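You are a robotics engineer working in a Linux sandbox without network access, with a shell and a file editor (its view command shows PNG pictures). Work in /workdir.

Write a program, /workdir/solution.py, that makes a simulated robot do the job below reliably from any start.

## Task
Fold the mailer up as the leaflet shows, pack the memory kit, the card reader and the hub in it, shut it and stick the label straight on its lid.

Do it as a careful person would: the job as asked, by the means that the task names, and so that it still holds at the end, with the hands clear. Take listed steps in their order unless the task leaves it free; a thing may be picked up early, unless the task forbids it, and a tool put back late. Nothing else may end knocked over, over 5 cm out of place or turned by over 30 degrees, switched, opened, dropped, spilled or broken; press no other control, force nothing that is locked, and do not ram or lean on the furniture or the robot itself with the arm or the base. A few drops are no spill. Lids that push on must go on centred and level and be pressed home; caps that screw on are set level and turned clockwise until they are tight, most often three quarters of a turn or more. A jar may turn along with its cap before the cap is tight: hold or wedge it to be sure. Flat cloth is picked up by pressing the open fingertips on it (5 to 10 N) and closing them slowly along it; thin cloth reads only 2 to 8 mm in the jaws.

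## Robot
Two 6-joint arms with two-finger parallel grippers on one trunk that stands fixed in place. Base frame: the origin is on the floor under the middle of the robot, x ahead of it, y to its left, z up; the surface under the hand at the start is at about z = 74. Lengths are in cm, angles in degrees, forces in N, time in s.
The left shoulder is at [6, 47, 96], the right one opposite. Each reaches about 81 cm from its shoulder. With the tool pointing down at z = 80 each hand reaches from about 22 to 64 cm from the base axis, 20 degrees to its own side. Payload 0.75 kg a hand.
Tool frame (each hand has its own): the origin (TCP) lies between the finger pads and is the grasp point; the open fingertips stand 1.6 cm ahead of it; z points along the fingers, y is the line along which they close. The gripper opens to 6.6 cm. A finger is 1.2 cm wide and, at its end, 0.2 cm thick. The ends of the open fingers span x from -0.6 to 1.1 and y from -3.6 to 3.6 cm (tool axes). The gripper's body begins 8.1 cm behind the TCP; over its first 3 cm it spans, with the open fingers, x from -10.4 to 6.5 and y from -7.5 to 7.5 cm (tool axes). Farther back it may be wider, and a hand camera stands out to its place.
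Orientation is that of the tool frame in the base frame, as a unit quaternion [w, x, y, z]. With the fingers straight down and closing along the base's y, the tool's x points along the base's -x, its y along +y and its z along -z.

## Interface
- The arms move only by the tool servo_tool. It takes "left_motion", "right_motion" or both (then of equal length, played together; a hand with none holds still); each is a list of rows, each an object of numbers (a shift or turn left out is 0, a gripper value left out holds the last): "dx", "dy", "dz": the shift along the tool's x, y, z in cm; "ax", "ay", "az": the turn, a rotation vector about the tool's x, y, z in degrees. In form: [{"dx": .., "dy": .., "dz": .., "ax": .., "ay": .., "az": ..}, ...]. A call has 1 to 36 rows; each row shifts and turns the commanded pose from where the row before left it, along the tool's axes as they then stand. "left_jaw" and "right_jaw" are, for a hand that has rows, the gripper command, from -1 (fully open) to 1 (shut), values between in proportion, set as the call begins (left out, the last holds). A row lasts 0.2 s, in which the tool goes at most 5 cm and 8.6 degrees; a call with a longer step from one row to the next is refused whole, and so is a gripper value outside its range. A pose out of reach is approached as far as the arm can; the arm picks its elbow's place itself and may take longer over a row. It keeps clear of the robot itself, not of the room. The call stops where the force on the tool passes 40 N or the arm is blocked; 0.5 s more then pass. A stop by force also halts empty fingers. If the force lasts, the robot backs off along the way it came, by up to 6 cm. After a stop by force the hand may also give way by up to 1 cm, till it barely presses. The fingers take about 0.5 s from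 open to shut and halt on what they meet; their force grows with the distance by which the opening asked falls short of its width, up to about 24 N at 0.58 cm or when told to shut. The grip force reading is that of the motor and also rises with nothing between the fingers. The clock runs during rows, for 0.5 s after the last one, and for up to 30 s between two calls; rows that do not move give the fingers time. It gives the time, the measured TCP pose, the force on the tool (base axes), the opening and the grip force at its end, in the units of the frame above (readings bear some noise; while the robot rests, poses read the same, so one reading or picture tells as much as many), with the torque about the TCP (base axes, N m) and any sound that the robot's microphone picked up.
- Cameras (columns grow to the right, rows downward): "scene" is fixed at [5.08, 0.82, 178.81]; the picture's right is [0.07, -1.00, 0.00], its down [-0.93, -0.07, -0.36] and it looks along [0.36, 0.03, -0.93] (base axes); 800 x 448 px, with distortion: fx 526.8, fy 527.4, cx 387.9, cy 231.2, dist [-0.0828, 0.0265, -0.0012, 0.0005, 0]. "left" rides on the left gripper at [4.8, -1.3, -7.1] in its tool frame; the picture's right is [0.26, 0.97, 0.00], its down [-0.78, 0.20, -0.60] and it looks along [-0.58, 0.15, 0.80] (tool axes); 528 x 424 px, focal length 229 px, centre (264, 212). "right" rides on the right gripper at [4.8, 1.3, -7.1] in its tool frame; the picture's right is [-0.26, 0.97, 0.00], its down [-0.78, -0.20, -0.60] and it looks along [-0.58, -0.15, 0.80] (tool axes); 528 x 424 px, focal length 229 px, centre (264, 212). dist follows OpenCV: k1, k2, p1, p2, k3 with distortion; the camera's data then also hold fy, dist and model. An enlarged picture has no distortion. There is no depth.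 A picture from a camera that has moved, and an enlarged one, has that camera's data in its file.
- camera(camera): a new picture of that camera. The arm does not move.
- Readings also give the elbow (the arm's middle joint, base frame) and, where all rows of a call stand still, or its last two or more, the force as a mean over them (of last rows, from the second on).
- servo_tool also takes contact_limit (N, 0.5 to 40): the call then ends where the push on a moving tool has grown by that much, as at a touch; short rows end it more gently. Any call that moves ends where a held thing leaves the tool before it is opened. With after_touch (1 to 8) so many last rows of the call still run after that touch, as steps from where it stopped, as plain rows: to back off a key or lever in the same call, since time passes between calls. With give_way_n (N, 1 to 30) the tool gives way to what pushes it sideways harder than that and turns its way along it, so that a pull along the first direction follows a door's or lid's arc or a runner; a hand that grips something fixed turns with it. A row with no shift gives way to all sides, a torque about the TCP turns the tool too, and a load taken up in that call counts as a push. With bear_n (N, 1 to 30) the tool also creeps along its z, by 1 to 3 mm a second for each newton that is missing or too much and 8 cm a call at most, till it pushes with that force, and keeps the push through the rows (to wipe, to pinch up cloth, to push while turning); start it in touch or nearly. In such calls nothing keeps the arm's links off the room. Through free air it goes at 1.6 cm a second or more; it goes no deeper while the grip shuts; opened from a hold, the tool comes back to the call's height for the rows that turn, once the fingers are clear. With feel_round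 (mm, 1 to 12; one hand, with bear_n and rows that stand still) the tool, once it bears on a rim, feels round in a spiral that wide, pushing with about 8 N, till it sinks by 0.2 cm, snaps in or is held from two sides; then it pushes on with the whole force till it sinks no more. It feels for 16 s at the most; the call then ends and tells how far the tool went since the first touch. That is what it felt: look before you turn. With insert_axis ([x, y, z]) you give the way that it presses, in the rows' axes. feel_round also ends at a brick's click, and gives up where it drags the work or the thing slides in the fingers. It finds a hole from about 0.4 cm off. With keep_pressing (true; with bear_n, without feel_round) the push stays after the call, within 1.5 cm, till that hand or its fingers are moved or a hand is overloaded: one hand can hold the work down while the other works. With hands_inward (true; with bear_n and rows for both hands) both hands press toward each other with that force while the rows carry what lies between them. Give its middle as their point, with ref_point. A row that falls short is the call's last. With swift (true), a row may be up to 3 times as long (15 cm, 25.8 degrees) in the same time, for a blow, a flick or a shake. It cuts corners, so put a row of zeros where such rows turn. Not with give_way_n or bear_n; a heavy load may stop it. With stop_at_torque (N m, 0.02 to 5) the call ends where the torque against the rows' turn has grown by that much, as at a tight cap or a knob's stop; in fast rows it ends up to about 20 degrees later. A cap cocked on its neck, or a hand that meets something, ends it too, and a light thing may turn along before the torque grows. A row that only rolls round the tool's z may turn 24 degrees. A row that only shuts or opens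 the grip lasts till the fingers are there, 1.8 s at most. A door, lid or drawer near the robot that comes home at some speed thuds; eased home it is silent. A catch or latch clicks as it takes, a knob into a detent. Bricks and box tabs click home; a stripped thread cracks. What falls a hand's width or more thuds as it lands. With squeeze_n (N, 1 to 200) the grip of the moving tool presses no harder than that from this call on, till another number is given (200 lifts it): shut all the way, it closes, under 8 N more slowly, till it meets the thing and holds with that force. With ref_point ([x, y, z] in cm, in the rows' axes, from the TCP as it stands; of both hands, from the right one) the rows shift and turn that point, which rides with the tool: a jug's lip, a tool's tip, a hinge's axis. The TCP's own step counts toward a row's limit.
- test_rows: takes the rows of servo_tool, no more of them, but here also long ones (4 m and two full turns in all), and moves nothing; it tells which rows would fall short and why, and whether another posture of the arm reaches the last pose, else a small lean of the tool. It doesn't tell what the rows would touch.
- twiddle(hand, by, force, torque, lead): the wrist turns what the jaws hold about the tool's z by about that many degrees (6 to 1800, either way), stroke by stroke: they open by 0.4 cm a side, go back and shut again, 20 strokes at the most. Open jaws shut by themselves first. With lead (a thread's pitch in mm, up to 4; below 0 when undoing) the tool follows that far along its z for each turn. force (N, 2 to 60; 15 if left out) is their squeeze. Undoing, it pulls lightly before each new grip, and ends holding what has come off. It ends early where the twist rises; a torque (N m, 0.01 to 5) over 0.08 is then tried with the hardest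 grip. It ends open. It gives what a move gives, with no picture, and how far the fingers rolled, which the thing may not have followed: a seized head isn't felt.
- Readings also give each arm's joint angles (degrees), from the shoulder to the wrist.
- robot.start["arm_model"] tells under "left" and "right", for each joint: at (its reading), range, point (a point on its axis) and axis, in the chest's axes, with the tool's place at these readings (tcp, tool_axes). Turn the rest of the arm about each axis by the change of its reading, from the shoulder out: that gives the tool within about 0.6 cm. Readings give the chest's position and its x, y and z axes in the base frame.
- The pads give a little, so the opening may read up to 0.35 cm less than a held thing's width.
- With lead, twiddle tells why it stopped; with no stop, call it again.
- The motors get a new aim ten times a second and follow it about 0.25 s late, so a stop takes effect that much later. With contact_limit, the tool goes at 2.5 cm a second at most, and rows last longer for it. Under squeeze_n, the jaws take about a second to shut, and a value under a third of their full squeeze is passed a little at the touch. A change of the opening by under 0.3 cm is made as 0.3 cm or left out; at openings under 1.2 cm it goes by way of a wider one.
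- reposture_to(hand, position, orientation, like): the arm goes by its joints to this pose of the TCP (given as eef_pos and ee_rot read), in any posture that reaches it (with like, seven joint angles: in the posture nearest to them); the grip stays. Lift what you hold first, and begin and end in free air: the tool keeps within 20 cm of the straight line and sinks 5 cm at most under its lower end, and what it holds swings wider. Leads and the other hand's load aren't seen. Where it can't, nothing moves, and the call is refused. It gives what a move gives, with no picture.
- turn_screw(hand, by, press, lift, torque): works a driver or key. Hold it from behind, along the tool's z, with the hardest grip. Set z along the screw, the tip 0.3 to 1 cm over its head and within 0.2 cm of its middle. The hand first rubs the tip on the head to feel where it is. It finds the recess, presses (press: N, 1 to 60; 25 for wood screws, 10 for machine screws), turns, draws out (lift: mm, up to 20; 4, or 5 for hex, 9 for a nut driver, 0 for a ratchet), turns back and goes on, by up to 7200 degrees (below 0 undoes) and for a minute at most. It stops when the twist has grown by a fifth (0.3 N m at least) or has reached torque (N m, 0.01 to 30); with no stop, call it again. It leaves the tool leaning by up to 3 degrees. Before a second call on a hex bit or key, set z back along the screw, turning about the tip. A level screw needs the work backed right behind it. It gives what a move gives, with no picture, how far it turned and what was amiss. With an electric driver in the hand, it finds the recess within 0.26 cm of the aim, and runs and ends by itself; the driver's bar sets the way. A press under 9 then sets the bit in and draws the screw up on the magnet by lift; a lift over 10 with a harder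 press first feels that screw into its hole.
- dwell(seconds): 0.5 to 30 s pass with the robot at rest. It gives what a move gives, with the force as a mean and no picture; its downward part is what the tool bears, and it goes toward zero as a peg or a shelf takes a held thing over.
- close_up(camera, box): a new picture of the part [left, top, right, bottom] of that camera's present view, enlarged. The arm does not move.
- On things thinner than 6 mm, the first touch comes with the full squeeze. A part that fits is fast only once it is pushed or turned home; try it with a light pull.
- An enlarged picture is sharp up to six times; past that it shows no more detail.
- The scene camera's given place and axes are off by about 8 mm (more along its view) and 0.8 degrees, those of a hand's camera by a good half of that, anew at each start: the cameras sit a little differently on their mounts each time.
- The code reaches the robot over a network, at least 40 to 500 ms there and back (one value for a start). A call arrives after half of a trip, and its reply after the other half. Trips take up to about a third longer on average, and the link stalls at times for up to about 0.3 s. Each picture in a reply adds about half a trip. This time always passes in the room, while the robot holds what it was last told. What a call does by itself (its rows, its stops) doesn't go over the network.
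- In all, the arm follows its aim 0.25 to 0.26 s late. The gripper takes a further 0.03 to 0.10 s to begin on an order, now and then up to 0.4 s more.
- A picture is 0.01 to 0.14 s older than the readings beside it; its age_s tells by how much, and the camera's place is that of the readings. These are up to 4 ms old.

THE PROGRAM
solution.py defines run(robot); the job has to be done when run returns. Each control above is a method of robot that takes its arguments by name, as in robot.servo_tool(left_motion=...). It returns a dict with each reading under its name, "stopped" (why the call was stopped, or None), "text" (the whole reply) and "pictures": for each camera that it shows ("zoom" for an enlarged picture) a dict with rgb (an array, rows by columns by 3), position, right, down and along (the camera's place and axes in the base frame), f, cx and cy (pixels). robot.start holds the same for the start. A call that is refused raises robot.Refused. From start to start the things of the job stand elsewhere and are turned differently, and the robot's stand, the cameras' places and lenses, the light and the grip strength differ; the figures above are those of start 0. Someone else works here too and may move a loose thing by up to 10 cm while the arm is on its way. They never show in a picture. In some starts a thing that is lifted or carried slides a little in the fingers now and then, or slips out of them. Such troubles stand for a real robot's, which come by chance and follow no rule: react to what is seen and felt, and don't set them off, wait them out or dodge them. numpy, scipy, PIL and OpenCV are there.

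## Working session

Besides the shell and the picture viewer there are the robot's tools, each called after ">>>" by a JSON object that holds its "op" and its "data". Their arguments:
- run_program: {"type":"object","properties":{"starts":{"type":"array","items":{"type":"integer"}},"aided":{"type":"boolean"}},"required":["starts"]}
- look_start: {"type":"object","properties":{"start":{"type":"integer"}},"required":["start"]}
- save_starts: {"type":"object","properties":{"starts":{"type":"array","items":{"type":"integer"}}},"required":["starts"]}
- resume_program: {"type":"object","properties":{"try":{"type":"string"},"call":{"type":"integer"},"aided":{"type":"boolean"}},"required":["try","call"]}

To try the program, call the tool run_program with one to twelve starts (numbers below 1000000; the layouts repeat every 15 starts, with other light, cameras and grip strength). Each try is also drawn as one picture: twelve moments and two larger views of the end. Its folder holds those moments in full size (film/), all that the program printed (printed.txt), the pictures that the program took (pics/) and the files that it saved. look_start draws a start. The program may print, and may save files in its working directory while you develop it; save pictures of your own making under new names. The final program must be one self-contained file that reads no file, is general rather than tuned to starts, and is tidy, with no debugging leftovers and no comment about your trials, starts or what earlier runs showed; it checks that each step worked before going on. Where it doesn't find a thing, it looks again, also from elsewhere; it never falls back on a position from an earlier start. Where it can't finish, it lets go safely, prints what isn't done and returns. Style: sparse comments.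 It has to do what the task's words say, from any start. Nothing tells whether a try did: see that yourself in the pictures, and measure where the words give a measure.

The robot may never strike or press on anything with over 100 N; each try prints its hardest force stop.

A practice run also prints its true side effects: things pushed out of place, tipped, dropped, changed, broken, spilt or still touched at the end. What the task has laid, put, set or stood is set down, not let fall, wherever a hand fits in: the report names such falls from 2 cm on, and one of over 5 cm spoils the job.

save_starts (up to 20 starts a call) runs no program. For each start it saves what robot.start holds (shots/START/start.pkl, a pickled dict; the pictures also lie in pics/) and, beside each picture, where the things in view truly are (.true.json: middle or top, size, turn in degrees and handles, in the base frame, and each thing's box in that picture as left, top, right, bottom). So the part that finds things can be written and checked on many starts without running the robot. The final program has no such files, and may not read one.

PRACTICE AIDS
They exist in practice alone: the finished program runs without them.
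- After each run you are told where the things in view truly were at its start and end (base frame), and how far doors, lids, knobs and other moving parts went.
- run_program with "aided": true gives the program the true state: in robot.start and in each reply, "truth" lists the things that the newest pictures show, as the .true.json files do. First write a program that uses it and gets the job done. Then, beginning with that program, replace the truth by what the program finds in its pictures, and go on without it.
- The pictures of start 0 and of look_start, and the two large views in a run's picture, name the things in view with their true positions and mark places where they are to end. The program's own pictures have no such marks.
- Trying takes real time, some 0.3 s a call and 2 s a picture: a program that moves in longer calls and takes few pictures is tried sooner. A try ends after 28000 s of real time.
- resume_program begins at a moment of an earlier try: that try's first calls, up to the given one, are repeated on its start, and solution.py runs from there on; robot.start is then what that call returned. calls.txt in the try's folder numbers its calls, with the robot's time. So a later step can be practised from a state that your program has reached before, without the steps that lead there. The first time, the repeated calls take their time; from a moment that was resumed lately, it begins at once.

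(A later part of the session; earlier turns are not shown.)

```bash
cd /workdir/dev; cat base.py kin.py model.py; echo ------; cat mot.py; echo ------; cat steps.py main.py
```

```text
import numpy as np, cv2, pickle, copy, re
from functools import lru_cache, partial
from types import SimpleNamespace
from scipy.spatial.transform import Rotation as Rot
from scipy.optimize import least_squares
np.set_printoptions(precision=2, suppress=True, linewidth=160)
def qR(q): return Rot.from_quat([q[1],q[2],q[3],q[0]]).as_matrix()
def rv(R): return np.degrees(Rot.from_matrix(R).as_rotvec())
def Rv(v): return Rot.from_rotvec(np.radians(np.asarray(v,float))).as_matrix()
def Rz(a): return Rv([0,0,a])
DOWN=np.diag([-1.,1,-1])
class Chain:
    """Forward and inverse kinematics of one arm, joint angles in degrees."""
    def __init__(s, model, chest):
        keep=[0,1,3,4,5,6]
        s.at=np.array(model['at'])[keep]; s.range=np.array(model['range'])[keep]
        s.point=np.array(model['point'])[keep]+chest
        s.axis=np.array(model['axis'])[keep]; s.axis/=np.linalg.norm(s.axis,axis=1)[:,None]
        s.tcp=np.array(model['tcp'])+chest
        u,_,vt=np.linalg.svd(np.array(model['tool_axes']).T); s.R=u@vt
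    def frames(s,q):
        R=np.eye(3); t=np.zeros(3); pts=[]; axs=[]
        for a,p,d in zip(s.axis,s.point,np.radians(q-s.at)):
            pts.append(R@p+t); axs.append(R@a)
            S=cv2.Rodrigues(a*d)[0]; t=t+R@(p-S@p); R=R@S
        return R@s.tcp+t,R@s.R,np.array(pts),np.array(axs)
    def fk(s,q): return s.frames(q)[:2]
    def spare(s,tcp,along):
        """How far, in cm, tool points with the directions of their fingers are from full reach and from a straight wrist."""
        _,_,P,_=s.frames(np.array([0,s.range[1,1]-2,90,0,0,0])); shoulder,elbow,wrist=P[[1,2,4]]
        upper,fore=np.linalg.norm(elbow-shoulder),np.linalg.norm(wrist-elbow)
        W=tcp-along*np.linalg.norm(s.tcp-s.point[4])-shoulder; rise=W[...,2]-(elbow-shoulder)[2]
        bent=np.hypot(*(elbow-shoulder)[:2])+np.sqrt(np.maximum(fore**2-rise**2,0))
        far=np.where(rise<fore*(elbow-shoulder)[2]/upper,bent,99)
        out,d=np.hypot(W[...,0],W[...,1]),np.linalg.norm(W,axis=-1)
        slope=np.arctan2(W[...,2],out)-np.arccos(np.clip((fore**2+d**2-upper**2)/(2*fore*d),-1,1))
        bend=np.degrees(np.arccos(np.cos(slope)*(W*along)[...,:2].sum(-1)/out+np.sin(slope)*along[...,2]))
        return np.minimum(np.minimum(far,np.sqrt(np.maximum((upper+fore-1.5)**2-W[...,2]**2,0)))-out,(bend-6)/4)
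    def ik(s,pose,q):
        q=np.array(q,float)
        for _ in range(30):
            p,R,pts,axs=s.frames(q)
            e=np.r_[pose[0]-p,rv(pose[1]@R.T)]
            if np.abs(e).max()<1e-3: break
            J=np.vstack([np.cross(axs,p-pts).T*np.pi/180,axs.T])
            d=np.linalg.solve(J.T@J+1e-5*np.eye(6),J.T@e)
            q=np.clip(q+d*min(1,20/np.abs(d).max()),s.range[:,0]+2,s.range[:,1]-2)
        return q
def _half(side):
    m=lambda P:[(side*u,v) for u,v in P]; n='R' if side>0 else 'L'; ax=(0,-side,0)
    ear=[(8.99,5.75),(13.4,5.75),(13.87,6.2),(13.87,10.15),(11.3,11.55),(8.99,11.55)]
    return {'outer'+n:('floor',(side*9.33,0),ax,m([(9.33,-5.52),(15.84,-5.52),(15.84,5.52),(9.33,5.52)])),
            'top'+n:('outer'+n,(side*15.84,0),ax,m([(15.84,-5.2),(16.5,-5.1),(16.5,5.1),(15.84,5.2)])),
            'inner'+n:('top'+n,(side*16.5,0),ax,m([(16.5,-5.1),(22.7,-4.82),(22.7,4.82),(16.5,5.1)])),
            'earF'+n:('front',(side*8.99,0),ax,m([(u,-v) for u,v in ear])),
            'earB'+n:('back',(side*8.99,0),ax,m(ear)),
            'wing'+n:('lid',(side*8.14,0),ax,m([(8.14,12.1),(9.3,12.4),(10.4,12.9),(11.4,13.65),(12.3,14.6),(13.72,16.7),(13.72,19.75),(8.14,21.7)]))}
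def _rect(u,v0,v1): return [(-u,v0),(u,v0),(u,v1),(-u,v1)]
PANELS={'floor':(None,(0,0),(1,0,0),_rect(9.33,-5.41,5.41)),
        'front':('floor',(0,-5.41),(-1,0,0),_rect(8.99,-11.8,-5.41)),
        'back':('floor',(0,5.41),(1,0,0),_rect(8.99,5.41,11.87)),
        'lid':('back',(0,11.87),(1,0,0),_rect(8.17,11.87,22.25)),
        'flap':('lid',(0,22.25),(1,0,0),[(-7.68,22.25),(7.68,22.25),(7.68,26.2),(7.1,27.6),(5.7,28.2),(-5.7,28.2),(-7.1,27.6),(-7.68,26.2)]),
        **_half(1),**_half(-1)}
HINGES=list(PANELS)[1:]
def panel_frames(ang):
    T={None:(np.eye(3),np.zeros(3))}
    for n,(par,h,ax,_) in PANELS.items():
        R,t=T[par]; S=cv2.Rodrigues(np.array(ax,float)*np.radians(ang.get(n,0)))[0]; h=np.array([*h,.15])
        T[n]=R@S,t+R@(h-S@h)
    return T
def on_panel(ang,n,u,v,w=.15):
    R,t=panel_frames(ang)[n]; return R@[u,v,w]+t
def _hull(a,b,step=2.):
    n=lambda d:np.linspace(0,1,int(d/step)+2)
    out=[]
    for t in n(abs(a[4]-b[4])):
        x0,x1,y0,y1,z=np.array(a)*(1-t)+np.array(b)*t
        out+=[(x0+(x1-x0)*i,y0+(y1-y0)*j,z) for i in n(x1-x0) for j in n(y1-y0) if t in(0,1) or i in(0,1) or j in (0,1)]
    return np.array(out)
@lru_cache(None)
def _hand(h,width):
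    o=width/2; cy=-1.4 if h=='left' else 1.4
    finger=_hull((-.6,.6,o,o+.2,1.6),(-2.5,2.5,o+.3,o+2.7,-4.7))
    return np.vstack([finger,finger*[1,-1,1],_hull((-2.2,2.2,-7.5,7.5,-8.1),(-3,3,-7.5,7.5,-11)),
                      _hull((4.2,6.5,cy-1.2,cy+1.2,-6.6),(3,6.5,cy-1.2,cy+1.2,-9.2)),_hull((-9,-6,-2.2,2.2,-9.5),(-10.5,-2,-2.2,2.2,-14))])
def hand_parts(h,width): return _hand(h,round(width))
def ori(az,tu=0,tv=0):
    # fingers down, hand camera toward azimuth az, top leaning to +u by tu and to +v by tv
    return Rv([-tv,0,0])@Rv([0,tu,0])@Rz(az+180)@DOWN
def cs(a): return np.cos(np.radians(a)),np.sin(np.radians(a))
------
FRICTION=np.array([.3,.58,.53,.28,.18,.36])
STIFF=np.radians([71,250,240,60,75,16])
HANDS=('left','right')
SIDE={'left':-1,'right':1}
class Stuck(Exception): pass
class Arm:
    def __init__(s,name,start):
        s.name=name; s.model=Chain(start['arm_model'][name],np.array(start['chest position'])); s.chain=s.model
        s.read(start); s.aim=s.q.copy(); s.slip=np.array([0,-1.,0,0,0,0]); s.force=np.zeros(3); s.tip=np.array([.32,0,1.6])
        s.cmd=s.model.fk(s.command(s.aim))
        v=View(start['pictures'][name]); p,R=s.model.fk(s.q); s.eye=R.T@(v.pos0-p),R.T@v.R0; s.fix=np.zeros(15)
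    def corrected(s,fix):
        c=copy.copy(s.model); c.at=c.at-fix[:6]; c.point=c.point+fix[12:]; c.tcp=c.tcp+fix[12:]; return c
    def camera(s,q,fix=None):
        fix=s.fix if fix is None else fix; p,R=s.corrected(fix).fk(q)
        return p+R@(s.eye[0]+fix[9:12]),R@Rv(fix[6:9])@s.eye[1],p
    def read(s,r):
        q=np.array(r[s.name+'_joint angles'])[[0,1,3,4,5,6]]
        s.raw=np.array(r[s.name+'_eef_pos']),qR(r[s.name+'_ee_rot'])
        s.q=.5*(q+s.model.ik(s.raw,q)); s.width=r[s.name+'_grip_width']
    def command(s,q):
        p,R,pts,axs=s.model.frames(q)
        def torque(x,f,n=6): return np.einsum('ij,ij->i',np.cross(x-pts,f),axs)/100*(np.arange(6)<n)
        sag=torque(pts[2],[0,0,-4.],2)+torque(pts[4],[0,0,-5.],4)+torque(p-12*R[:,2],[0,0,-1.])
        return q+FRICTION*s.slip+(torque(p+R@s.tip,s.force)-sag)/STIFF
    def step(s,pose,force):
        q=s.chain.ik(pose,s.aim); s.slip=np.clip(s.slip+(q-s.aim)/.12,-1,1); s.aim=q; s.force=force
        return s.model.fk(s.command(q))
    def row(s,to):
        p,R=s.cmd; s.cmd=to
        return dict(zip(('dx','dy','dz','ax','ay','az'),map(float,(*(R.T@(to[0]-p)),*rv(R.T@to[1])))))
    def pose(s): return s.chain.fk(s.aim)
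    def now(s): return s.chain.fk(s.q)
def line(a,b,n):
    d=rv(a[1].T@b[1]); return [(a[0]+(b[0]-a[0])*t,a[1]@Rv(d*t)) for t in np.arange(1,n+1)/n]
def steps(a,b,step): return np.linspace(a,b,int(np.ceil(abs(b-a)/step))+1)[1:]
class Bot:
    """Moves the fingertips through points given in the mailer's frame."""
    clicks=0; carrying=False; scene_sd=.8,.8
    def __init__(s,robot):
        s.robot=robot; s.r=robot.start; s.arm={h:Arm(h,s.r) for h in HANDS}; s.st=dict(x=36.,y=4.,yaw=-90.,**dict.fromkeys(HINGES,0.)); s.scene_fix=np.zeros(6)
        s.scene=s.r['pictures']['scene']; s.gain={k:white_balance(pic) for k,pic in s.r['pictures'].items()}; s.held={}; s.tabs=dict(left=0,right=0); s.frame()
    def frame(s,st=None):
        st=st or s.st; s.c=np.array([st['x'],st['y'],TABLE]); s.G=Rz(st['yaw'])
    def play(s,paths,forces,jaw=None,free=False,**kw):
        todo={h:[s.arm[h].step((s.c+s.G@(p-R@s.arm[h].tip),s.G@R),f) for (p,R),f in zip(v,forces[h])] for h,v in paths.items()}; tries=0
        while any(todo.values()):
            last={h:s.arm[h].cmd for h in todo}; cmds={h:[] for h in todo}
            for to in zip(*todo.values()):
                n=max(max(np.linalg.norm(b[0]-a[0])/4.8,np.linalg.norm(rv(a[1].T@b[1]))/8.4,1) for a,b in zip(last.values(),to))
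                for h,b in zip(todo,to): cmds[h]+=line(last[h],b,int(np.ceil(n))); last[h]=b
            before={h:a.cmd for h,a in s.arm.items()}
            s.r=s.robot.servo_tool(**{h+'_motion':[s.arm[h].row(c) for c in v[:36]] for h,v in cmds.items()},**{h+'_jaw':float(np.clip(1-w/3.3,-1,1)) for h,w in(jaw or {}).items()},**kw)
            stop=s.r['stopped']; s.clicks+=s.r['text'].count('click'); todo={h:v[36:] for h,v in cmds.items()}
            for a in s.arm.values(): a.read(s.r)
            if not stop: continue
            for a in s.arm.values(): a.cmd=a.raw
            tries+=1
            if s.carrying or 'left the tool' not in s.r['text'] or tries>3:
                for a in s.arm.values(): a.aim=a.q.copy(); a.force=np.zeros(3)
                return stop
            k=int(re.search(r'stopped in row (\d+)',s.r['text'] +'stopped in row 1').group(1))-1; n=len(next(iter(cmds.values())))
            todo={h:[cmds[h][i] if h in cmds else before[h] for i in[k,*range(k,n)]] for h in HANDS}
        if free:
            for h in paths:
                a=s.arm[h]; a.cmd=a.model.fk(a.command(a.aim)+.6*(a.q-a.aim)*(np.abs(a.slip)>.99))
    def at(s,h,real=False):
        a=s.arm[h]; p,R=a.now() if real else a.pose(); return s.G.T@(p+R@a.tip-s.c),s.G.T@R
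    def lag(s,h): return s.at(h,True)[0]-s.at(h)[0]
    def tip(s,**t):
        for h,y in t.items(): s.arm[h].tip=np.array([.32,y,1.6])
    def mv(s,step=3.,jaw=None,force={},free=False,turn=6.,kw={},rows=2,**to):
        to={h:v if isinstance(v,list) else [v] for h,v in to.items()}
        segs=max(map(len,to.values())); cur={h:s.at(h) for h in to}; paths={h:[] for h in to}
        for i in range(segs):
            nxt={h:v[min(i,len(v)-1)] for h,v in to.items()}
            nxt={h:(cur[h][0] if p is None else np.array(p,float),cur[h][1] if R is None else R) for h,(p,R) in nxt.items()}
            n=max(max(np.linalg.norm(nxt[h][0]-cur[h][0])/step,np.linalg.norm(rv(cur[h][1].T@nxt[h][1]))/turn,1 if segs>1 else rows) for h in to)
            for h in to: paths[h]+=line(cur[h],nxt[h],int(np.ceil(n)))
            cur=nxt
        forces={}
        for h,v in paths.items():
            f0=s.arm[h].force; f1=s.G@np.array(force[h],float) if h in force else f0
            forces[h]=[f0+(f1-f0)*min(1,(k+1)/min(len(v),4)) for k in range(len(v))]
        return s.play(paths,forces,jaw,free,**kw)
    def path(s,A,jaw=None,**fn):
        P={h:[f(a) for a in A] for h,f in fn.items()}
        return s.play({h:[(np.array(p[0],float),p[1]) for p in v] for h,v in P.items()},{h:[s.G@np.array(p[2],float) for p in v] for h,v in P.items()},jaw)
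    def press(s,**f): return s.mv(rows=4,force=f,**{h:(None,None) for h in f})
    def grip(s,**j): return s.mv(rows=3,jaw=j,**{h:(None,None) for h in j})
    def land(s,**to):
        for z in (4,1.2): s.mv(free=True,step=2 if z==4 else 1,**{h:(np.add(p,[0,0,z]),R) for h,(p,R) in to.items()})
        return s.mv(step=.4,**to)
    def feel(s,h,p,R):
        p=np.array([p[0],p[1],0.]); a=s.arm[h]; s.land(**{h:(p+[0,0,.3],R)})
        for z in(-.2,-.5,-.8):
            s.mv(step=.15,force={h:(0,0,-4)},**{h:(p+[0,0,z],R)})
            if s.lag(h)[2]>.15: break
        dz=s.at(h,True)[0][2]; a.fix[14]-=dz; a.chain=a.corrected(a.fix)
        s.mv(force={h:(0,0,-1)},**{h:(p,R)})
    def hand_view(s,h,sd=(.3,.15)):
        a=s.arm[h]; r=s.robot.camera(camera=h); v=View(r['pictures'][h],s.gain[h],sd); v.q=a.q.copy()
        v.pos0,v.R0,v.pivot=a.camera(v.q); return v
    def scene_view(s,P=None,size=None):
        if P is None: pic=s.robot.camera(camera='scene')['pictures']['scene']
        else:
            v=View(s.scene); v.fix=s.scene_fix; x,y=v.project(np.array(P,float)); H,W=v.shape
            h=min(v.pic['f']*size/v.local(P)[2]/2,H/2); w=h*W/H; x=np.clip(x,w,W-w); y=np.clip(y,h,H-h)
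            pic=s.robot.close_up(camera='scene',box=[int(x-w),int(y-h),int(x+w),int(y+h)])['pictures']['zoom']
        v=View(pic,s.gain['scene'],s.scene_sd); v.fix=s.scene_fix.copy(); return v
------
class Step:
    """A move, the hands that may make it, and tests of whether it has worked and whether that still holds later on."""
    def __init__(s,name,move,hands,done,kept=None,tries=5,rehearsed=None,move_cost=.5):
        s.name=name; s.move=move; s.hands=hands; s.done=done; s.kept=kept or done; s.tries=tries; s.rehearsed=rehearsed or move; s.move_cost=move_cost
def beyond(**limits): return lambda job:any(job.st[k]>v for k,v in limits.items())
def ear_step(h,wall):
    ear='ear'+letter(wall)+letter(h)
    return Step(f'folding the {h} {wall} ear in',partial(Folder.fold_ear,wall=wall),[BY[h]],beyond(**{ear:70}),beyond(**{ear:50,'outer'+letter(h):22}),6)
def side_step(h):
    up=beyond(**{'outer'+letter(h):78})
    return Step(f'locking the {h} side wall',Folder.side_wall,[BY[h]],lambda job:up(job) and job.tabs[h]>1,up,9)
def wing_step(h):
    wing='wing'+letter(h)
    return Step(f'folding the {h} wing',Folder.fold_wing,[BY[h]],beyond(**{wing:78}),beyond(**{wing:60}))
def pack_step(name):
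    return Step(f'packing the {name}',partial(Job.pack,name=name),[BY['left']],lambda job:name in job.packed,tries=6,rehearsed=Rehearsal.pack)
STEPS=[Step('raising the front wall',Folder.front_wall,[BY['left']],lambda job:job.st['front']>(80.5 if job.overfolds<3 else 70),beyond(front=35),9),
       Step('raising the back wall',Folder.back_wall,list(BY.values()),beyond(back=70),beyond(back=35),8),
       *[ear_step(h,wall) for h in HANDS for wall in('front','back')],
       Step('squaring the walls',Folder.square_walls,[BY['right']],lambda job:True,lambda job:job.st['outerL']>78 or min(job.st['front'],job.st['back'])>80,12),
       side_step('left'),side_step('right'),wing_step('right'),wing_step('left'),
       Step('folding the flap',Folder.fold_flap,[BY['left']],beyond(flap=50),beyond(flap=30)),
       *map(pack_step,ITEMS),
       Step('shutting the lid',Folder.shut,[BY['left']],lambda job:job.pressed and job.st['lid']>78,beyond(lid=72),11),
       Step('sticking the label on',Job.stick_label,[BY['right']],lambda job:job.labelled,tries=3,rehearsed=Folder.lay_label,move_cost=3)]
def run(robot):
    job=Job(robot)
    try: job.work()
    except Exception as trouble:
        print(f'Stopped: {trouble}.'); print('Not done:',', '.join(step.name for step in job.undone()))
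        try: job.let_go()
        except robot.Refused as refusal: print(f'The hands could not be taken away: {refusal}')
```

```bash
cd /workdir/dev; cat job.py; echo -----; cat place.py
```

```text
BASE=dict(x=0,y=0,yaw=0)
LABEL_HEIGHT=7.5
FEEDER=np.array([(x,y,z) for x in(-6.5,6.5) for y in(-4.5,10.5) for z in(0,8)])
TRAY_VIEWS=(42,26),(32,38),(46,44)
ROUND=(16,-2,20,5,0,0),(15,-4,14,10,-15,60),(14,-2,11,30,-15,95),(13,4,10.5,30,0,10),(15,9,13,25,10,-45),(17,9,16,5,-5,-70),(17,2,10.5,-5,0,-15),(16,-2,14,20,-10,35)
BY={'left':HANDS,'right':HANDS[::-1]}
def shown(fit,share=.5): return fit['hits']>30 and fit['share']>share
def nearest_turn(yaw,to): return to+(yaw-to+90)%180-90
class Job(Folder):
    def __init__(s,robot):
        super().__init__(robot); s.tray=s.label=None; s.packed=[]; s.labelled=False; s.tried=[]; s.finished=set()
    def look_round(s,poses):
        views={h:[] for h in HANDS}; s.tip(left=0,right=0)
        for u,v,z,lean,tv,roll in poses:
            s.mv(free=True,jaw=dict(left=OPEN,right=OPEN),**{h:((SIDE[h]*u,v,z),outward(h,lean,tv,roll)) for h in HANDS})
            for h in HANDS: views[h].append(s.hand_view(h))
        return views
    def find_blank(s):
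        for x,y in((36,4),(40,16),(34,-8)):
            s.frame(dict(x=x,y=y,yaw=-90)); views=sum(s.look_round([(16,0,25,5,0,0)]).values(),[s.scene_view()])
            for v in views: v.sd=np.repeat(.8,6)
            st,fit=max((MAILER.fit([v],MAILER.search([v],dict(x=37,y=3,yaw=-90),22,60),dict(x=5,y=5,yaw=10),(16,10,6,4,3)) for v in views),key=lambda f:f[1]['hits'])
            if fit['hits']>120: return st
        raise Stuck('the mailer is not to be seen')
    def calibrate(s):
        """Both hands look at the flat blank from all round; that gives its place and the errors of their joints and cameras."""
        st=s.find_blank(); s.frame(dict(x=35,y=st['y']*.6,yaw=-90)); views=s.look_round(ROUND); fingers={}; edges=[]; fixes=[]
        for k,h in enumerate(HANDS):
            a=s.arm[h]; grey=np.percentile([v.im[...,1] for v in views[h]],75,axis=0)
            mount,fingers[h]=fit_mount(views[h][0],grey,a.eye,a.width); fixes.append(np.r_[np.zeros(6),mount,0,0,0])
            for v in views[h]:
                v.pos0,v.R0,v.pivot=a.camera(v.q,fixes[k]); v.sd=np.repeat((4,2),3)
                _,fit=MAILER.fit([v],MAILER.search([v],st,6,9),{},(30,24,16,10,6,4,3))
                if shown(fit,.35) and fit['rms']<1.3: edges.append((k,v,*fit['found'][0][1:]))
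        if min(sum(e[0]==k for e in edges) for k in(0,1))<5: return False
        x=np.r_[st['x'],st['y'],st['yaw'],np.ravel(fixes)]; x0=np.r_[x[:3],np.zeros(30)]
        sd=np.r_[3,3,3,np.tile(np.r_[.7,.7,.7,3,3,3,MOUNT_SD,.3,.3,.3],2)]
        def errors(x):
            for k,v,p,px,n,noise in edges:
                c,R,_=s.arm[HANDS[k]].camera(v.q,x[3+15*k:18+15*k]); yield ((v.pixel((p@Rz(x[2]).T+[x[0],x[1],TABLE]-c)@R)-px)*n).sum(1)/noise/2
        def residual(x): return np.concatenate([(x-x0)/sd,*(2*fingers[h](x[9+15*k:15+15*k]) for k,h in enumerate(HANDS)),*errors(x)])
        x=least_squares(residual,x,loss='soft_l1',x_scale=sd,max_nfev=30).x; s.worst=max(np.abs(e).mean() for e in errors(x))
        if s.worst>2.5: return False
        for k,h in enumerate(HANDS): a=s.arm[h]; a.fix=x[3+15*k:18+15*k].copy(); a.chain=a.corrected(a.fix)
        s.st.update(zip(('x','y','yaw'),x)); s.frame(); scene=s.scene_view(s.c+s.G@[0,7,0],48); scene.sd=np.repeat(.8,6)
        if shown(MAILER.fit([scene],s.st,{},(30,20,12,8,5,3))[1],.25): s.scene_fix=scene.fix; s.scene_sd=.1,.1
        return True
    def overlook(s,h,spots):
        s.tip(**{h:0}); s.frame(BASE); views=[]
        for x,y in spots:
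            s.mv(free=True,jaw={h:OPEN},**{h:((x,y,26),ori(180,12))}); views.append(s.hand_view(h,(.5,.2)))
        s.frame(); return views
    def locate(s,slab,views,z,*area):
        pose,score=slab.locate(views,z,*area)
        pose,fit=slab.fit(views,pose,dict(x=1,y=1,yaw=5),(10,6,4,3))
        return pose if score>.3 and fit['share']>.15 else None
    def find_item(s,name):
        for spots in(TRAY_VIEWS,[(32,56),(32,22),(44,16)],[(34,6),(50,56)]):
            pose=s.locate(ITEMS[name],s.overlook('left',spots),TABLE+.3,(20,70),(-15,68),True)
            if pose: return pose
        raise Stuck(f'the {name} is not to be seen')
    def find_label(s):
        for spot in((30,-32),(38,-40),(36,-22)):
            views=s.overlook('right',[spot]); views.append(s.scene_view()); views[-1].sd+=.2
            pose=s.locate(LABEL,views,TABLE+LABEL_HEIGHT,(24,58),(-52,-14))
            if pose: return {**pose,'yaw':nearest_turn(pose['yaw'],-90)}
        raise Stuck('the label is not to be seen')
    def survey(s):
        views=s.overlook('left',TRAY_VIEWS); s.items={n:s.locate(slab,views,TABLE+.4,(22,68),(10,68),True) for n,slab in ITEMS.items()}
        s.items={n:pose or s.find_item(n) for n,pose in s.items.items()}; s.label=s.find_label()
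        x,y=np.median([(p['x'],p['y']) for p in s.items.values()],axis=0)
        s.tray=TRAY.fit(views,dict(x=x,y=y,z=TABLE,yaw=s.items['card reader']['yaw']),dict(x=1,y=1,yaw=3),(16,10,6,4))[0]
        s.park()
    def obstacles(s):
        x,y=Rz(s.label['yaw'])[:2,1]*4.2
        return [(s.tray,TRAY.half,2),({**s.label,'x':s.label['x']+x,'y':s.label['y']+y},(6,5.9),LABEL_HEIGHT)]
    def card_margin(s,card,xy,yaw): return np.min([box_distance(placed(card,xy,yaw),b) for b in s.obstacles()],0)
    def observe(s,*kinds,**expected):
        views=s.take_views(kinds); views.append(s.scene_view(s.c+s.G@[0,5,3],44))
        for v in views: v.fill(v.hidden,FEEDER@Rz(s.label['yaw']).T+[s.label['x'],s.label['y'],TABLE])
        s.st=s.estimate(views,expected); s.frame()
    def estimate(s,views,expected): return match_folds(views,s.st,expected)
    def drag(s,route):
        """Slides the flat blank, or the packed box, under two fingertips."""
        on_box=(6.8,0,6.65) if s.st['lid']>70 else (8.6,-2.5,6.85)
        spots=np.array([on_box] if s.lid_over() else [(12.5,0,.3),(6.5,8.6,.3),(6.5,-8.6,.3)]); s.tip(left=0,right=0)
        spot={h:min(spots*[sd,1,1],key=lambda p:max(abs((s.c+s.G@p)[0]-36.5),9)) for h,sd in SIDE.items()}
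        def touch(st,z=0): return {h:(Rz(st['yaw'])@spot[h]+[st['x'],st['y'],z],Rz(-90)@outward(h,30,4)) for h in HANDS}
        s.frame(BASE); s.mv(free=True,jaw=dict(left=0,right=0),**touch(s.st,8)); s.land(**touch(s.st)); s.press(left=(0,0,-7),right=(0,0,-7))
        for goal in route:
            d={h:touch(goal)[h][0]-s.at(h)[0] for h in HANDS}
            s.mv(step=.8,force={h:3*d[h]/max(np.linalg.norm(d[h]),1)+[0,0,-7] for h in HANDS},**touch(goal))
        s.press(left=(0,0,0),right=(0,0,0)); s.mv(step=1.5,**touch(route[-1],3))
    def carry(s,route):
        """Slides the mailer by its front wall."""
        h,o=BY['left' if s.st['y']+route[-1]['y']>0 else 'right']; R=outward(h,15); p=on_panel(s.st,'front',SIDE[h]*3.5,-10.3); s.tip(**{h:0})
        s.mv(free=True,jaw={h:4.5},**{h:(p+[0,-1,9],R)}); s.land(**{h:(p,R)})
        if s.pinch(h):
            p=on_panel(dict(front=87),'front',SIDE[h]*3.5,-10.3)
            for goal in route: s.frame(goal); s.mv(step=1,**{h:(p,R),o:viewpoint(o)})
        s.grip(**{h:3.5}); s.mv(free=True,**{h:(p+[0,0,8],R)})
    def route(s,goal):
        """The straight way to the goal, or one with a corner where that keeps the mailer off the tray and the feeder."""
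        card=card_points(s.st); a,b=(np.array([p['x'],p['y']]) for p in(s.st,goal)); vias=np.vstack([(a+b)/2,PLACES]); yaws=[s.st['yaw'],(s.st['yaw']+goal['yaw'])/2,goal['yaw']]
        clear=np.min([s.card_margin(card,p+(vias-p)*t,yaw+(yaws[1]-yaw)*t) for p,yaw in((a,yaws[0]),(b,yaws[2])) for t in(.33,.67,1)],0)
        x,y=vias[np.argmax(np.minimum(clear,.5)-.05*(np.linalg.norm(vias-a,axis=1)+np.linalg.norm(vias-b,axis=1)))]
        return [dict(x=x,y=y,yaw=yaws[1]),goal]
    def plan(s):
        """For each step and place of the mailer, what it costs to do that step there and the later ones after it."""
        st=dict.fromkeys(HINGES,0.); later=np.zeros((len(TURNS),len(PLACES))); s.ways={}; s.costs={}
        for step in STEPS: s.ways[step.name]=[Rehearsal(st,step,hands) for hands in step.hands]; st=s.ways[step.name][0].st
        for step in reversed(STEPS):
            cost=later+[penalty(np.max([w.margin(s,PLACES,yaw) for w in s.ways[step.name]],0),yaw) for yaw in TURNS]
            s.costs[step.name]=cost,later; later=np.minimum(cost,cost.min()+step.move_cost)
    def position(s,step):
        """Moves the mailer if the step needs that, and tells which hand is to work and which to hold."""
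        cost,later=s.costs[step.name]; ajar=s.lid_over() and s.st['lid']<=70
        for attempt in range(4):
            xy=np.array([[s.st['x'],s.st['y']]]); yaw=s.st['yaw']; far=np.linalg.norm(PLACES-xy,axis=1); turn=np.abs(TURNS-yaw)
            margin,hands=max((w.margin(s,xy,yaw)[0],w.hands) for w in s.ways[step.name])
            if attempt==3 or penalty(margin,yaw)+later[turn.argmin(),far.argmin()]<cost.min()+(step.move_cost+3*ajar)*(1+attempt**2): return hands
            i,j=np.unravel_index(np.argmin(cost+.005*far),cost.shape); goal=dict(x=PLACES[j,0],y=PLACES[j,1],yaw=TURNS[i])
            s.park(); standing=s.st['front']>50
            (s.carry if standing and not s.lid_over() else s.drag)(s.route(goal))
            s.st.update(goal); s.frame(); s.observe('side',**dict(front=86) if standing and s.st['outerL']<78 else {})
    def sight_item(s,name,h):
        """Brings the open hand over the item, looking at it on the way down; returns the hand's orientation."""
        slab=ITEMS[name]; R=ori(0)
        for _ in range(4):
            pose={**s.items[name],'yaw':nearest_turn(s.items[name]['yaw'],150)}
            for back,height in((6,14),(2,5.5)):
                s.frame(pose); s.mv(free=True,jaw={h:OPEN},**{h:((back,0,height),R)}); view=s.hand_view(h,(.1,.05))
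                pose,fit=slab.fit([view],pose,dict(x=1.5,y=1.5,yaw=6,z=.15),(20,12,8,5,3))
                if not shown(fit,.35): break
            else:
                s.items[name]=pose; s.frame(pose); return R
            s.items[name]=s.find_item(name)
        raise Stuck(f'the {name} does not stay in sight')
    def pick(s,name,h):
        s.tip(**{h:0}); R=s.sight_item(name,h); p=np.array([0,0,s.items[name]['z']-TABLE+.4]); width=2*ITEMS[name].half[1]
        s.mv(step=1,free=True,**{h:(p+[0,0,2],R)}); s.mv(step=.4,**{h:(p,R)})
        if s.lag(h)[2]<.6: s.mv(rows=8,jaw={h:0},kw=dict(squeeze_n=10),**{h:(p,R)})
        s.carrying=-.7<s.arm[h].width-width<.3
        if not s.carrying: s.grip(**{h:OPEN})
        s.mv(step=1,**{h:(p+[0,0,4],R)}); return s.holds(name,h)
    def holds(s,name,h):
        s.carrying=s.carrying and s.arm[h].width>2*ITEMS[name].half[1]-1; return s.carrying
    def in_hand(s,name,h):
        """Where the middle of the held item's foot lies from the fingertips; small differences from the grasp are noise."""
        p,R=s.at(h,True); c=s.c+s.G@p; x=s.G@R[:,0]; pose=dict(x=c[0],y=c[1],z=c[2]-.4,yaw=np.degrees(np.arctan2(x[1],x[0])))
        pose,fit=ITEMS[name].fit([s.hand_view(h,(.1,.05))],pose,dict(x=1,y=1,z=.2,yaw=2,pitch=4),(20,12,8,5,3))
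        slid=s.G.T@([pose[k] for k in'xyz']-c)+[0,0,.4]
        return slid*shown(fit,.3)*ramp(np.abs(slid),.4,1.2)-[0,0,.4]
    def set_down(s,h,p,R):
        s.mv(step=.4,**{h:(p+[0,0,.4],R)})
        for z in(0,-.3,-.6,-.9):
            s.mv(step=.15,force={h:(0,0,-2)},**{h:(p+[0,0,z],R)})
            if s.lag(h)[2]>.15: break
        p=s.at(h,True)[0]; s.mv(force={h:(0,0,0)},**{h:(p,R)}); s.carrying=False
        # opened any wider, the fingers would wedge between the box's walls
        s.mv(rows=5,jaw={h:s.arm[h].width+.7},kw=dict(squeeze_n=200),**{h:(p,R)}); s.mv(step=.5,**{h:(p+[0,0,2],R)})
        s.grip(**{h:3.5}); s.mv(step=1.5,**{h:((*p[:2],9),R)})
    def lower_in(s,name,h,spot):
        """Lowers the held item to just over its spot in the box; where it meets something, it is lifted and sighted anew."""
        R=outward(h)
        for _ in range(3):
            p=spot-s.in_hand(name,h); above=(*p[:2],9),R; s.mv(step=1.5,**{h:[above,(p+[0,0,1],R)]})
            if not s.holds(name,h): return
            if s.lag(h)[2]<.8: return s.set_down(h,p,R)
            s.mv(step=1.5,**{h:above})
        s.put_back(h); raise Stuck(f'the {name} does not go into the box')
    def put_back(s,h):
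        R=outward(h); s.mv(step=1.5,**{h:[((0,-3.3,9),R),((SIDE[h]*20,-4,9),R)]}); s.set_down(h,np.array([SIDE[h]*20,-4,.4]),R)
    def pack(s,h,o,name):
        spot=np.array([.1,0,.3+1.6*len(s.packed)]); R=outward(h); s.park()
        if s.pick(name,h):
            s.frame(); u,v,_=s.at(h)[0]; s.mv(step=2,**{h:[((min(u,-23),v,6),None),((-22,-4,6),R)]})
            if s.holds(name,h): s.item_path(h,o)
            if s.holds(name,h): s.lower_in(name,h,spot)
        s.carrying=False; s.frame(); p=s.at(h)[0]
        s.mv(free=True,kw=dict(squeeze_n=200),**{h:[((*p[:2],11),None),((min(p[0],-2),-3,13),R)]})
        s.items[name]=pose=s.look_in_box(name,h,spot[2]) or s.find_item(name)
        if box_distance(np.array([[pose['x'],pose['y'],0]]),(s.st,(7,4),7))<0: s.packed.append(name)
        s.observe('side')
    def look_in_box(s,name,h,z):
        x,y=s.c[:2]; views=[]
        for p,R in((-2,-1,13),outward(h,-5)),((-6,-2,13),outward(h,15)):
            s.mv(free=True,jaw={h:OPEN},**{h:(p,R)}); views.append(s.hand_view(h))
            if pose:=s.locate(ITEMS[name],views,TABLE+z,(x-4,x+4),(y-5,y+5)): return pose
    def pick_label(s,h):
        s.label=s.find_label(); s.frame(s.label); s.tip(**{h:0}); R=LABEL_TOOL; p=LABEL_GRIP+[0,0,LABEL_HEIGHT]; back=R[:,2]*[1,1,0]
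        s.mv(free=True,jaw={h:2.6},**{h:[((0,-3,20),across(h,20)),(p-back*3+[0,0,8],R),(p-back*4.5+[0,-1,0],R)]})
        s.mv(step=.5,**{h:(p,R)}); s.grip(**{h:1.3}); s.grip(**{h:0}); s.carrying=True
        s.mv(step=.4,**{h:[(p+[0,v,z],R) for v,z in((0,1),(.5,3),(1,5),(1,8))]}); s.frame()
    def sight_label(s,views,height,pitch):
        """The label's place over the lid and its turn from straight, if it shows there."""
        c=s.c+s.G@(LABEL_SPOT+[0,0,height]); guess=dict(x=c[0],y=c[1],z=c[2],yaw=s.st['yaw'],pitch=pitch)
        pose,fit=LABEL.fit(views,guess,dict(x=1,y=1,z=.5,yaw=6,pitch=8,roll=5),(30,20,12,8,5,3))
        if shown(fit,.4): return s.G.T@([pose[k] for k in'xyz']-s.c),pose['yaw']-s.st['yaw']
    def stick_label(s,h,o):
        s.pick_label(h); p=LABEL_SPOT+LABEL_GRIP; R=LABEL_TOOL
        s.mv(free=True,step=2,**{h:(p+[0,0,5.5],R),o:((-2,0,17),outward(o,15))})
        centre,turn=s.sight_label([s.hand_view(o)],4.8,-25) or (LABEL_SPOT,0)
        s.lay_label(h,o,LABEL_SPOT+Rz(-turn)@((p-centre)*[1,1,0]),Rz(-turn)@R)
        s.observe('side'); s.labelled=bool(s.sight_label(s.take_views(['front','side']),0,0))
    def work(s):
        if not any(s.calibrate() for _ in range(3)): raise Stuck('the hands do not see the mailer well enough')
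        s.survey(); s.plan(); s.observe('side')
        s.carry_on()
    def lid_over(s): return len(s.packed)==len(ITEMS) and s.st['lid']>0
    def undone(s):
        """The steps still to do, with those that have come undone."""
        covered={k.name for k in STEPS[:-2] if k.name in s.finished and s.lid_over()}
        s.finished=covered|{k.name for k in STEPS if (k.kept if k.name in s.finished else k.done)(s) and k.name in s.tried}
        return [k for k in STEPS if k.name not in s.finished]
    def carry_on(s):
        while todo:=s.undone():
            step=todo[0]; s.tried.append(step.name)
            if s.tried.count(step.name)>step.tries: raise Stuck(f'{step.name} did not work')
            step.move(s,*s.position(step))
        s.park()
    def let_go(s):
        """Sets down what a hand still holds and takes both hands away."""
        s.frame()
        if s.carrying and len(s.packed)<len(ITEMS): s.put_back('left')
        s.carrying=False; s.held.clear(); s.press(left=(0,0,0),right=(0,0,0))
        s.mv(rows=4,jaw={h:min(a.width+2,OPEN) for h,a in s.arm.items()},kw=dict(squeeze_n=200),**{h:s.at(h,True) for h in HANDS})
        s.mv(free=True,step=1.5,**{h:((*s.at(h)[0][:2],20),None) for h in HANDS})
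-----
PLATFORM=(dict(x=-1,y=0,yaw=0),(20,200),9.3)
PICKING_ROOM=11,15
PLACES=np.array([(x,y) for x in np.arange(31,42.1) for y in np.arange(-16,20.1)]); TURNS=np.arange(-102,-77,4.)
def box_distance(P,box):
    pose,half,top=box; d=np.abs((P[...,:2]-[pose['x'],pose['y']])@Rz(pose['yaw'])[:2,:2])-half
    a,b,c=d[...,0],d[...,1],P[...,2]-top
    return (np.sqrt(np.maximum(a,0)**2+np.maximum(b,0)**2+np.maximum(c,0)**2)+np.minimum(np.maximum(np.maximum(a,b),c),0)).min(-1)
def placed(P,xy,yaw): return P@Rz(yaw).T+np.c_[xy,np.zeros(len(xy))][:,None]
def card_points(st):
    T=panel_frames(st); frames=[T[n] for n in PANELS]
    return np.array([frames[int(i)][0]@[u,v,.15]+frames[int(i)][1] for i,u,v in MAILER.edges[::2,:3]])
def penalty(margin,yaw): return np.maximum(2.5-margin,0)**2/2+(np.maximum(np.abs(yaw+90)-4,0)/12)**4+np.abs(yaw+90)/200
class Rehearsal(Folder):
    """Goes through a step without the robot, to learn how much room and reach it takes."""
    clicks=property(lambda s:2,lambda s,n:None); picks=False
    def __init__(s,st,step,hands):
        s.st=dict(st); s.hands=hands; s.G=np.eye(3); s.held={}; s.tabs=dict(left=0,right=0); s.now={h:viewpoint(h) for h in HANDS}; s.poses={h:[(*s.now[h],OPEN)] for h in HANDS}
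        s.arm={h:SimpleNamespace(tip=np.array([.32,0,1.6]),force=np.zeros(3),width=OPEN) for h in HANDS}; s.card=card_points(st)
        for _ in range(3):
            step.rehearsed(s,*hands)
            if step.move!=step.rehearsed or step.done(s): break
        P=np.vstack([hand_parts(h,w)@R.T+p for h in HANDS for p,R,w in s.poses[h][::2]]); P=P[(P[:,2]<12.5)&(np.hypot(P[:,0]/1.4,P[:,1])>8)]
        s.swept=P[np.unique(np.round(P/.8),axis=0,return_index=True)[1]]
    def at(s,h,real=False): return s.now[h][0]+s.now[h][1]@s.arm[h].tip,s.now[h][1]
    def play(s,paths,forces,jaw=None,free=False,**kw):
        for h,v in paths.items():
            a=s.arm[h]; a.width=(jaw or {}).get(h,a.width); s.poses[h]+=[(p-R@a.tip,R,a.width) for p,R in v]; s.now[h]=s.poses[h][-1][:2]
    def feel(s,h,p,R): s.land(**{h:(np.r_[p[:2],0],R)})
    def pinch(s,h): return True
    def bear_down(s,h,arc,angle,goal):
        s.path([goal],**{h:arc}); return goal
    def observe(s,*kinds,**expected):
        s.take_views(kinds); s.st.update(expected)
    def hand_view(s,h): return None
    def pack(s,h,o):
        s.picks=True; s.item_path(h,o); s.land(**{h:((0,0,.7),outward(h))})
    def margin(s,job,xy,yaw):
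        """The least clearance or spare reach, in cm, with the mailer at each of the places xy."""
        out=[job.card_margin(s.card,xy,yaw)+.8]
        if s.picks: out.append(box_distance(placed(s.card[s.card[:,2]>8],xy,yaw),(job.tray,PICKING_ROOM,30))+1)
        if len(s.swept):
            P=placed(s.swept,xy,yaw); out+=[box_distance(P,PLATFORM)+.7]+[box_distance(P,b) for b in job.obstacles()]
        for h,poses in s.poses.items():
            tcp=placed(np.array([q[0] for q in poses[::2]]),xy,yaw)+[0,0,TABLE]; along=np.array([q[1][:,2] for q in poses[::2]])@Rz(yaw).T
            out.append(job.arm[h].model.spare(tcp,along).min(-1)+.5)
        return np.min(out,0)
```

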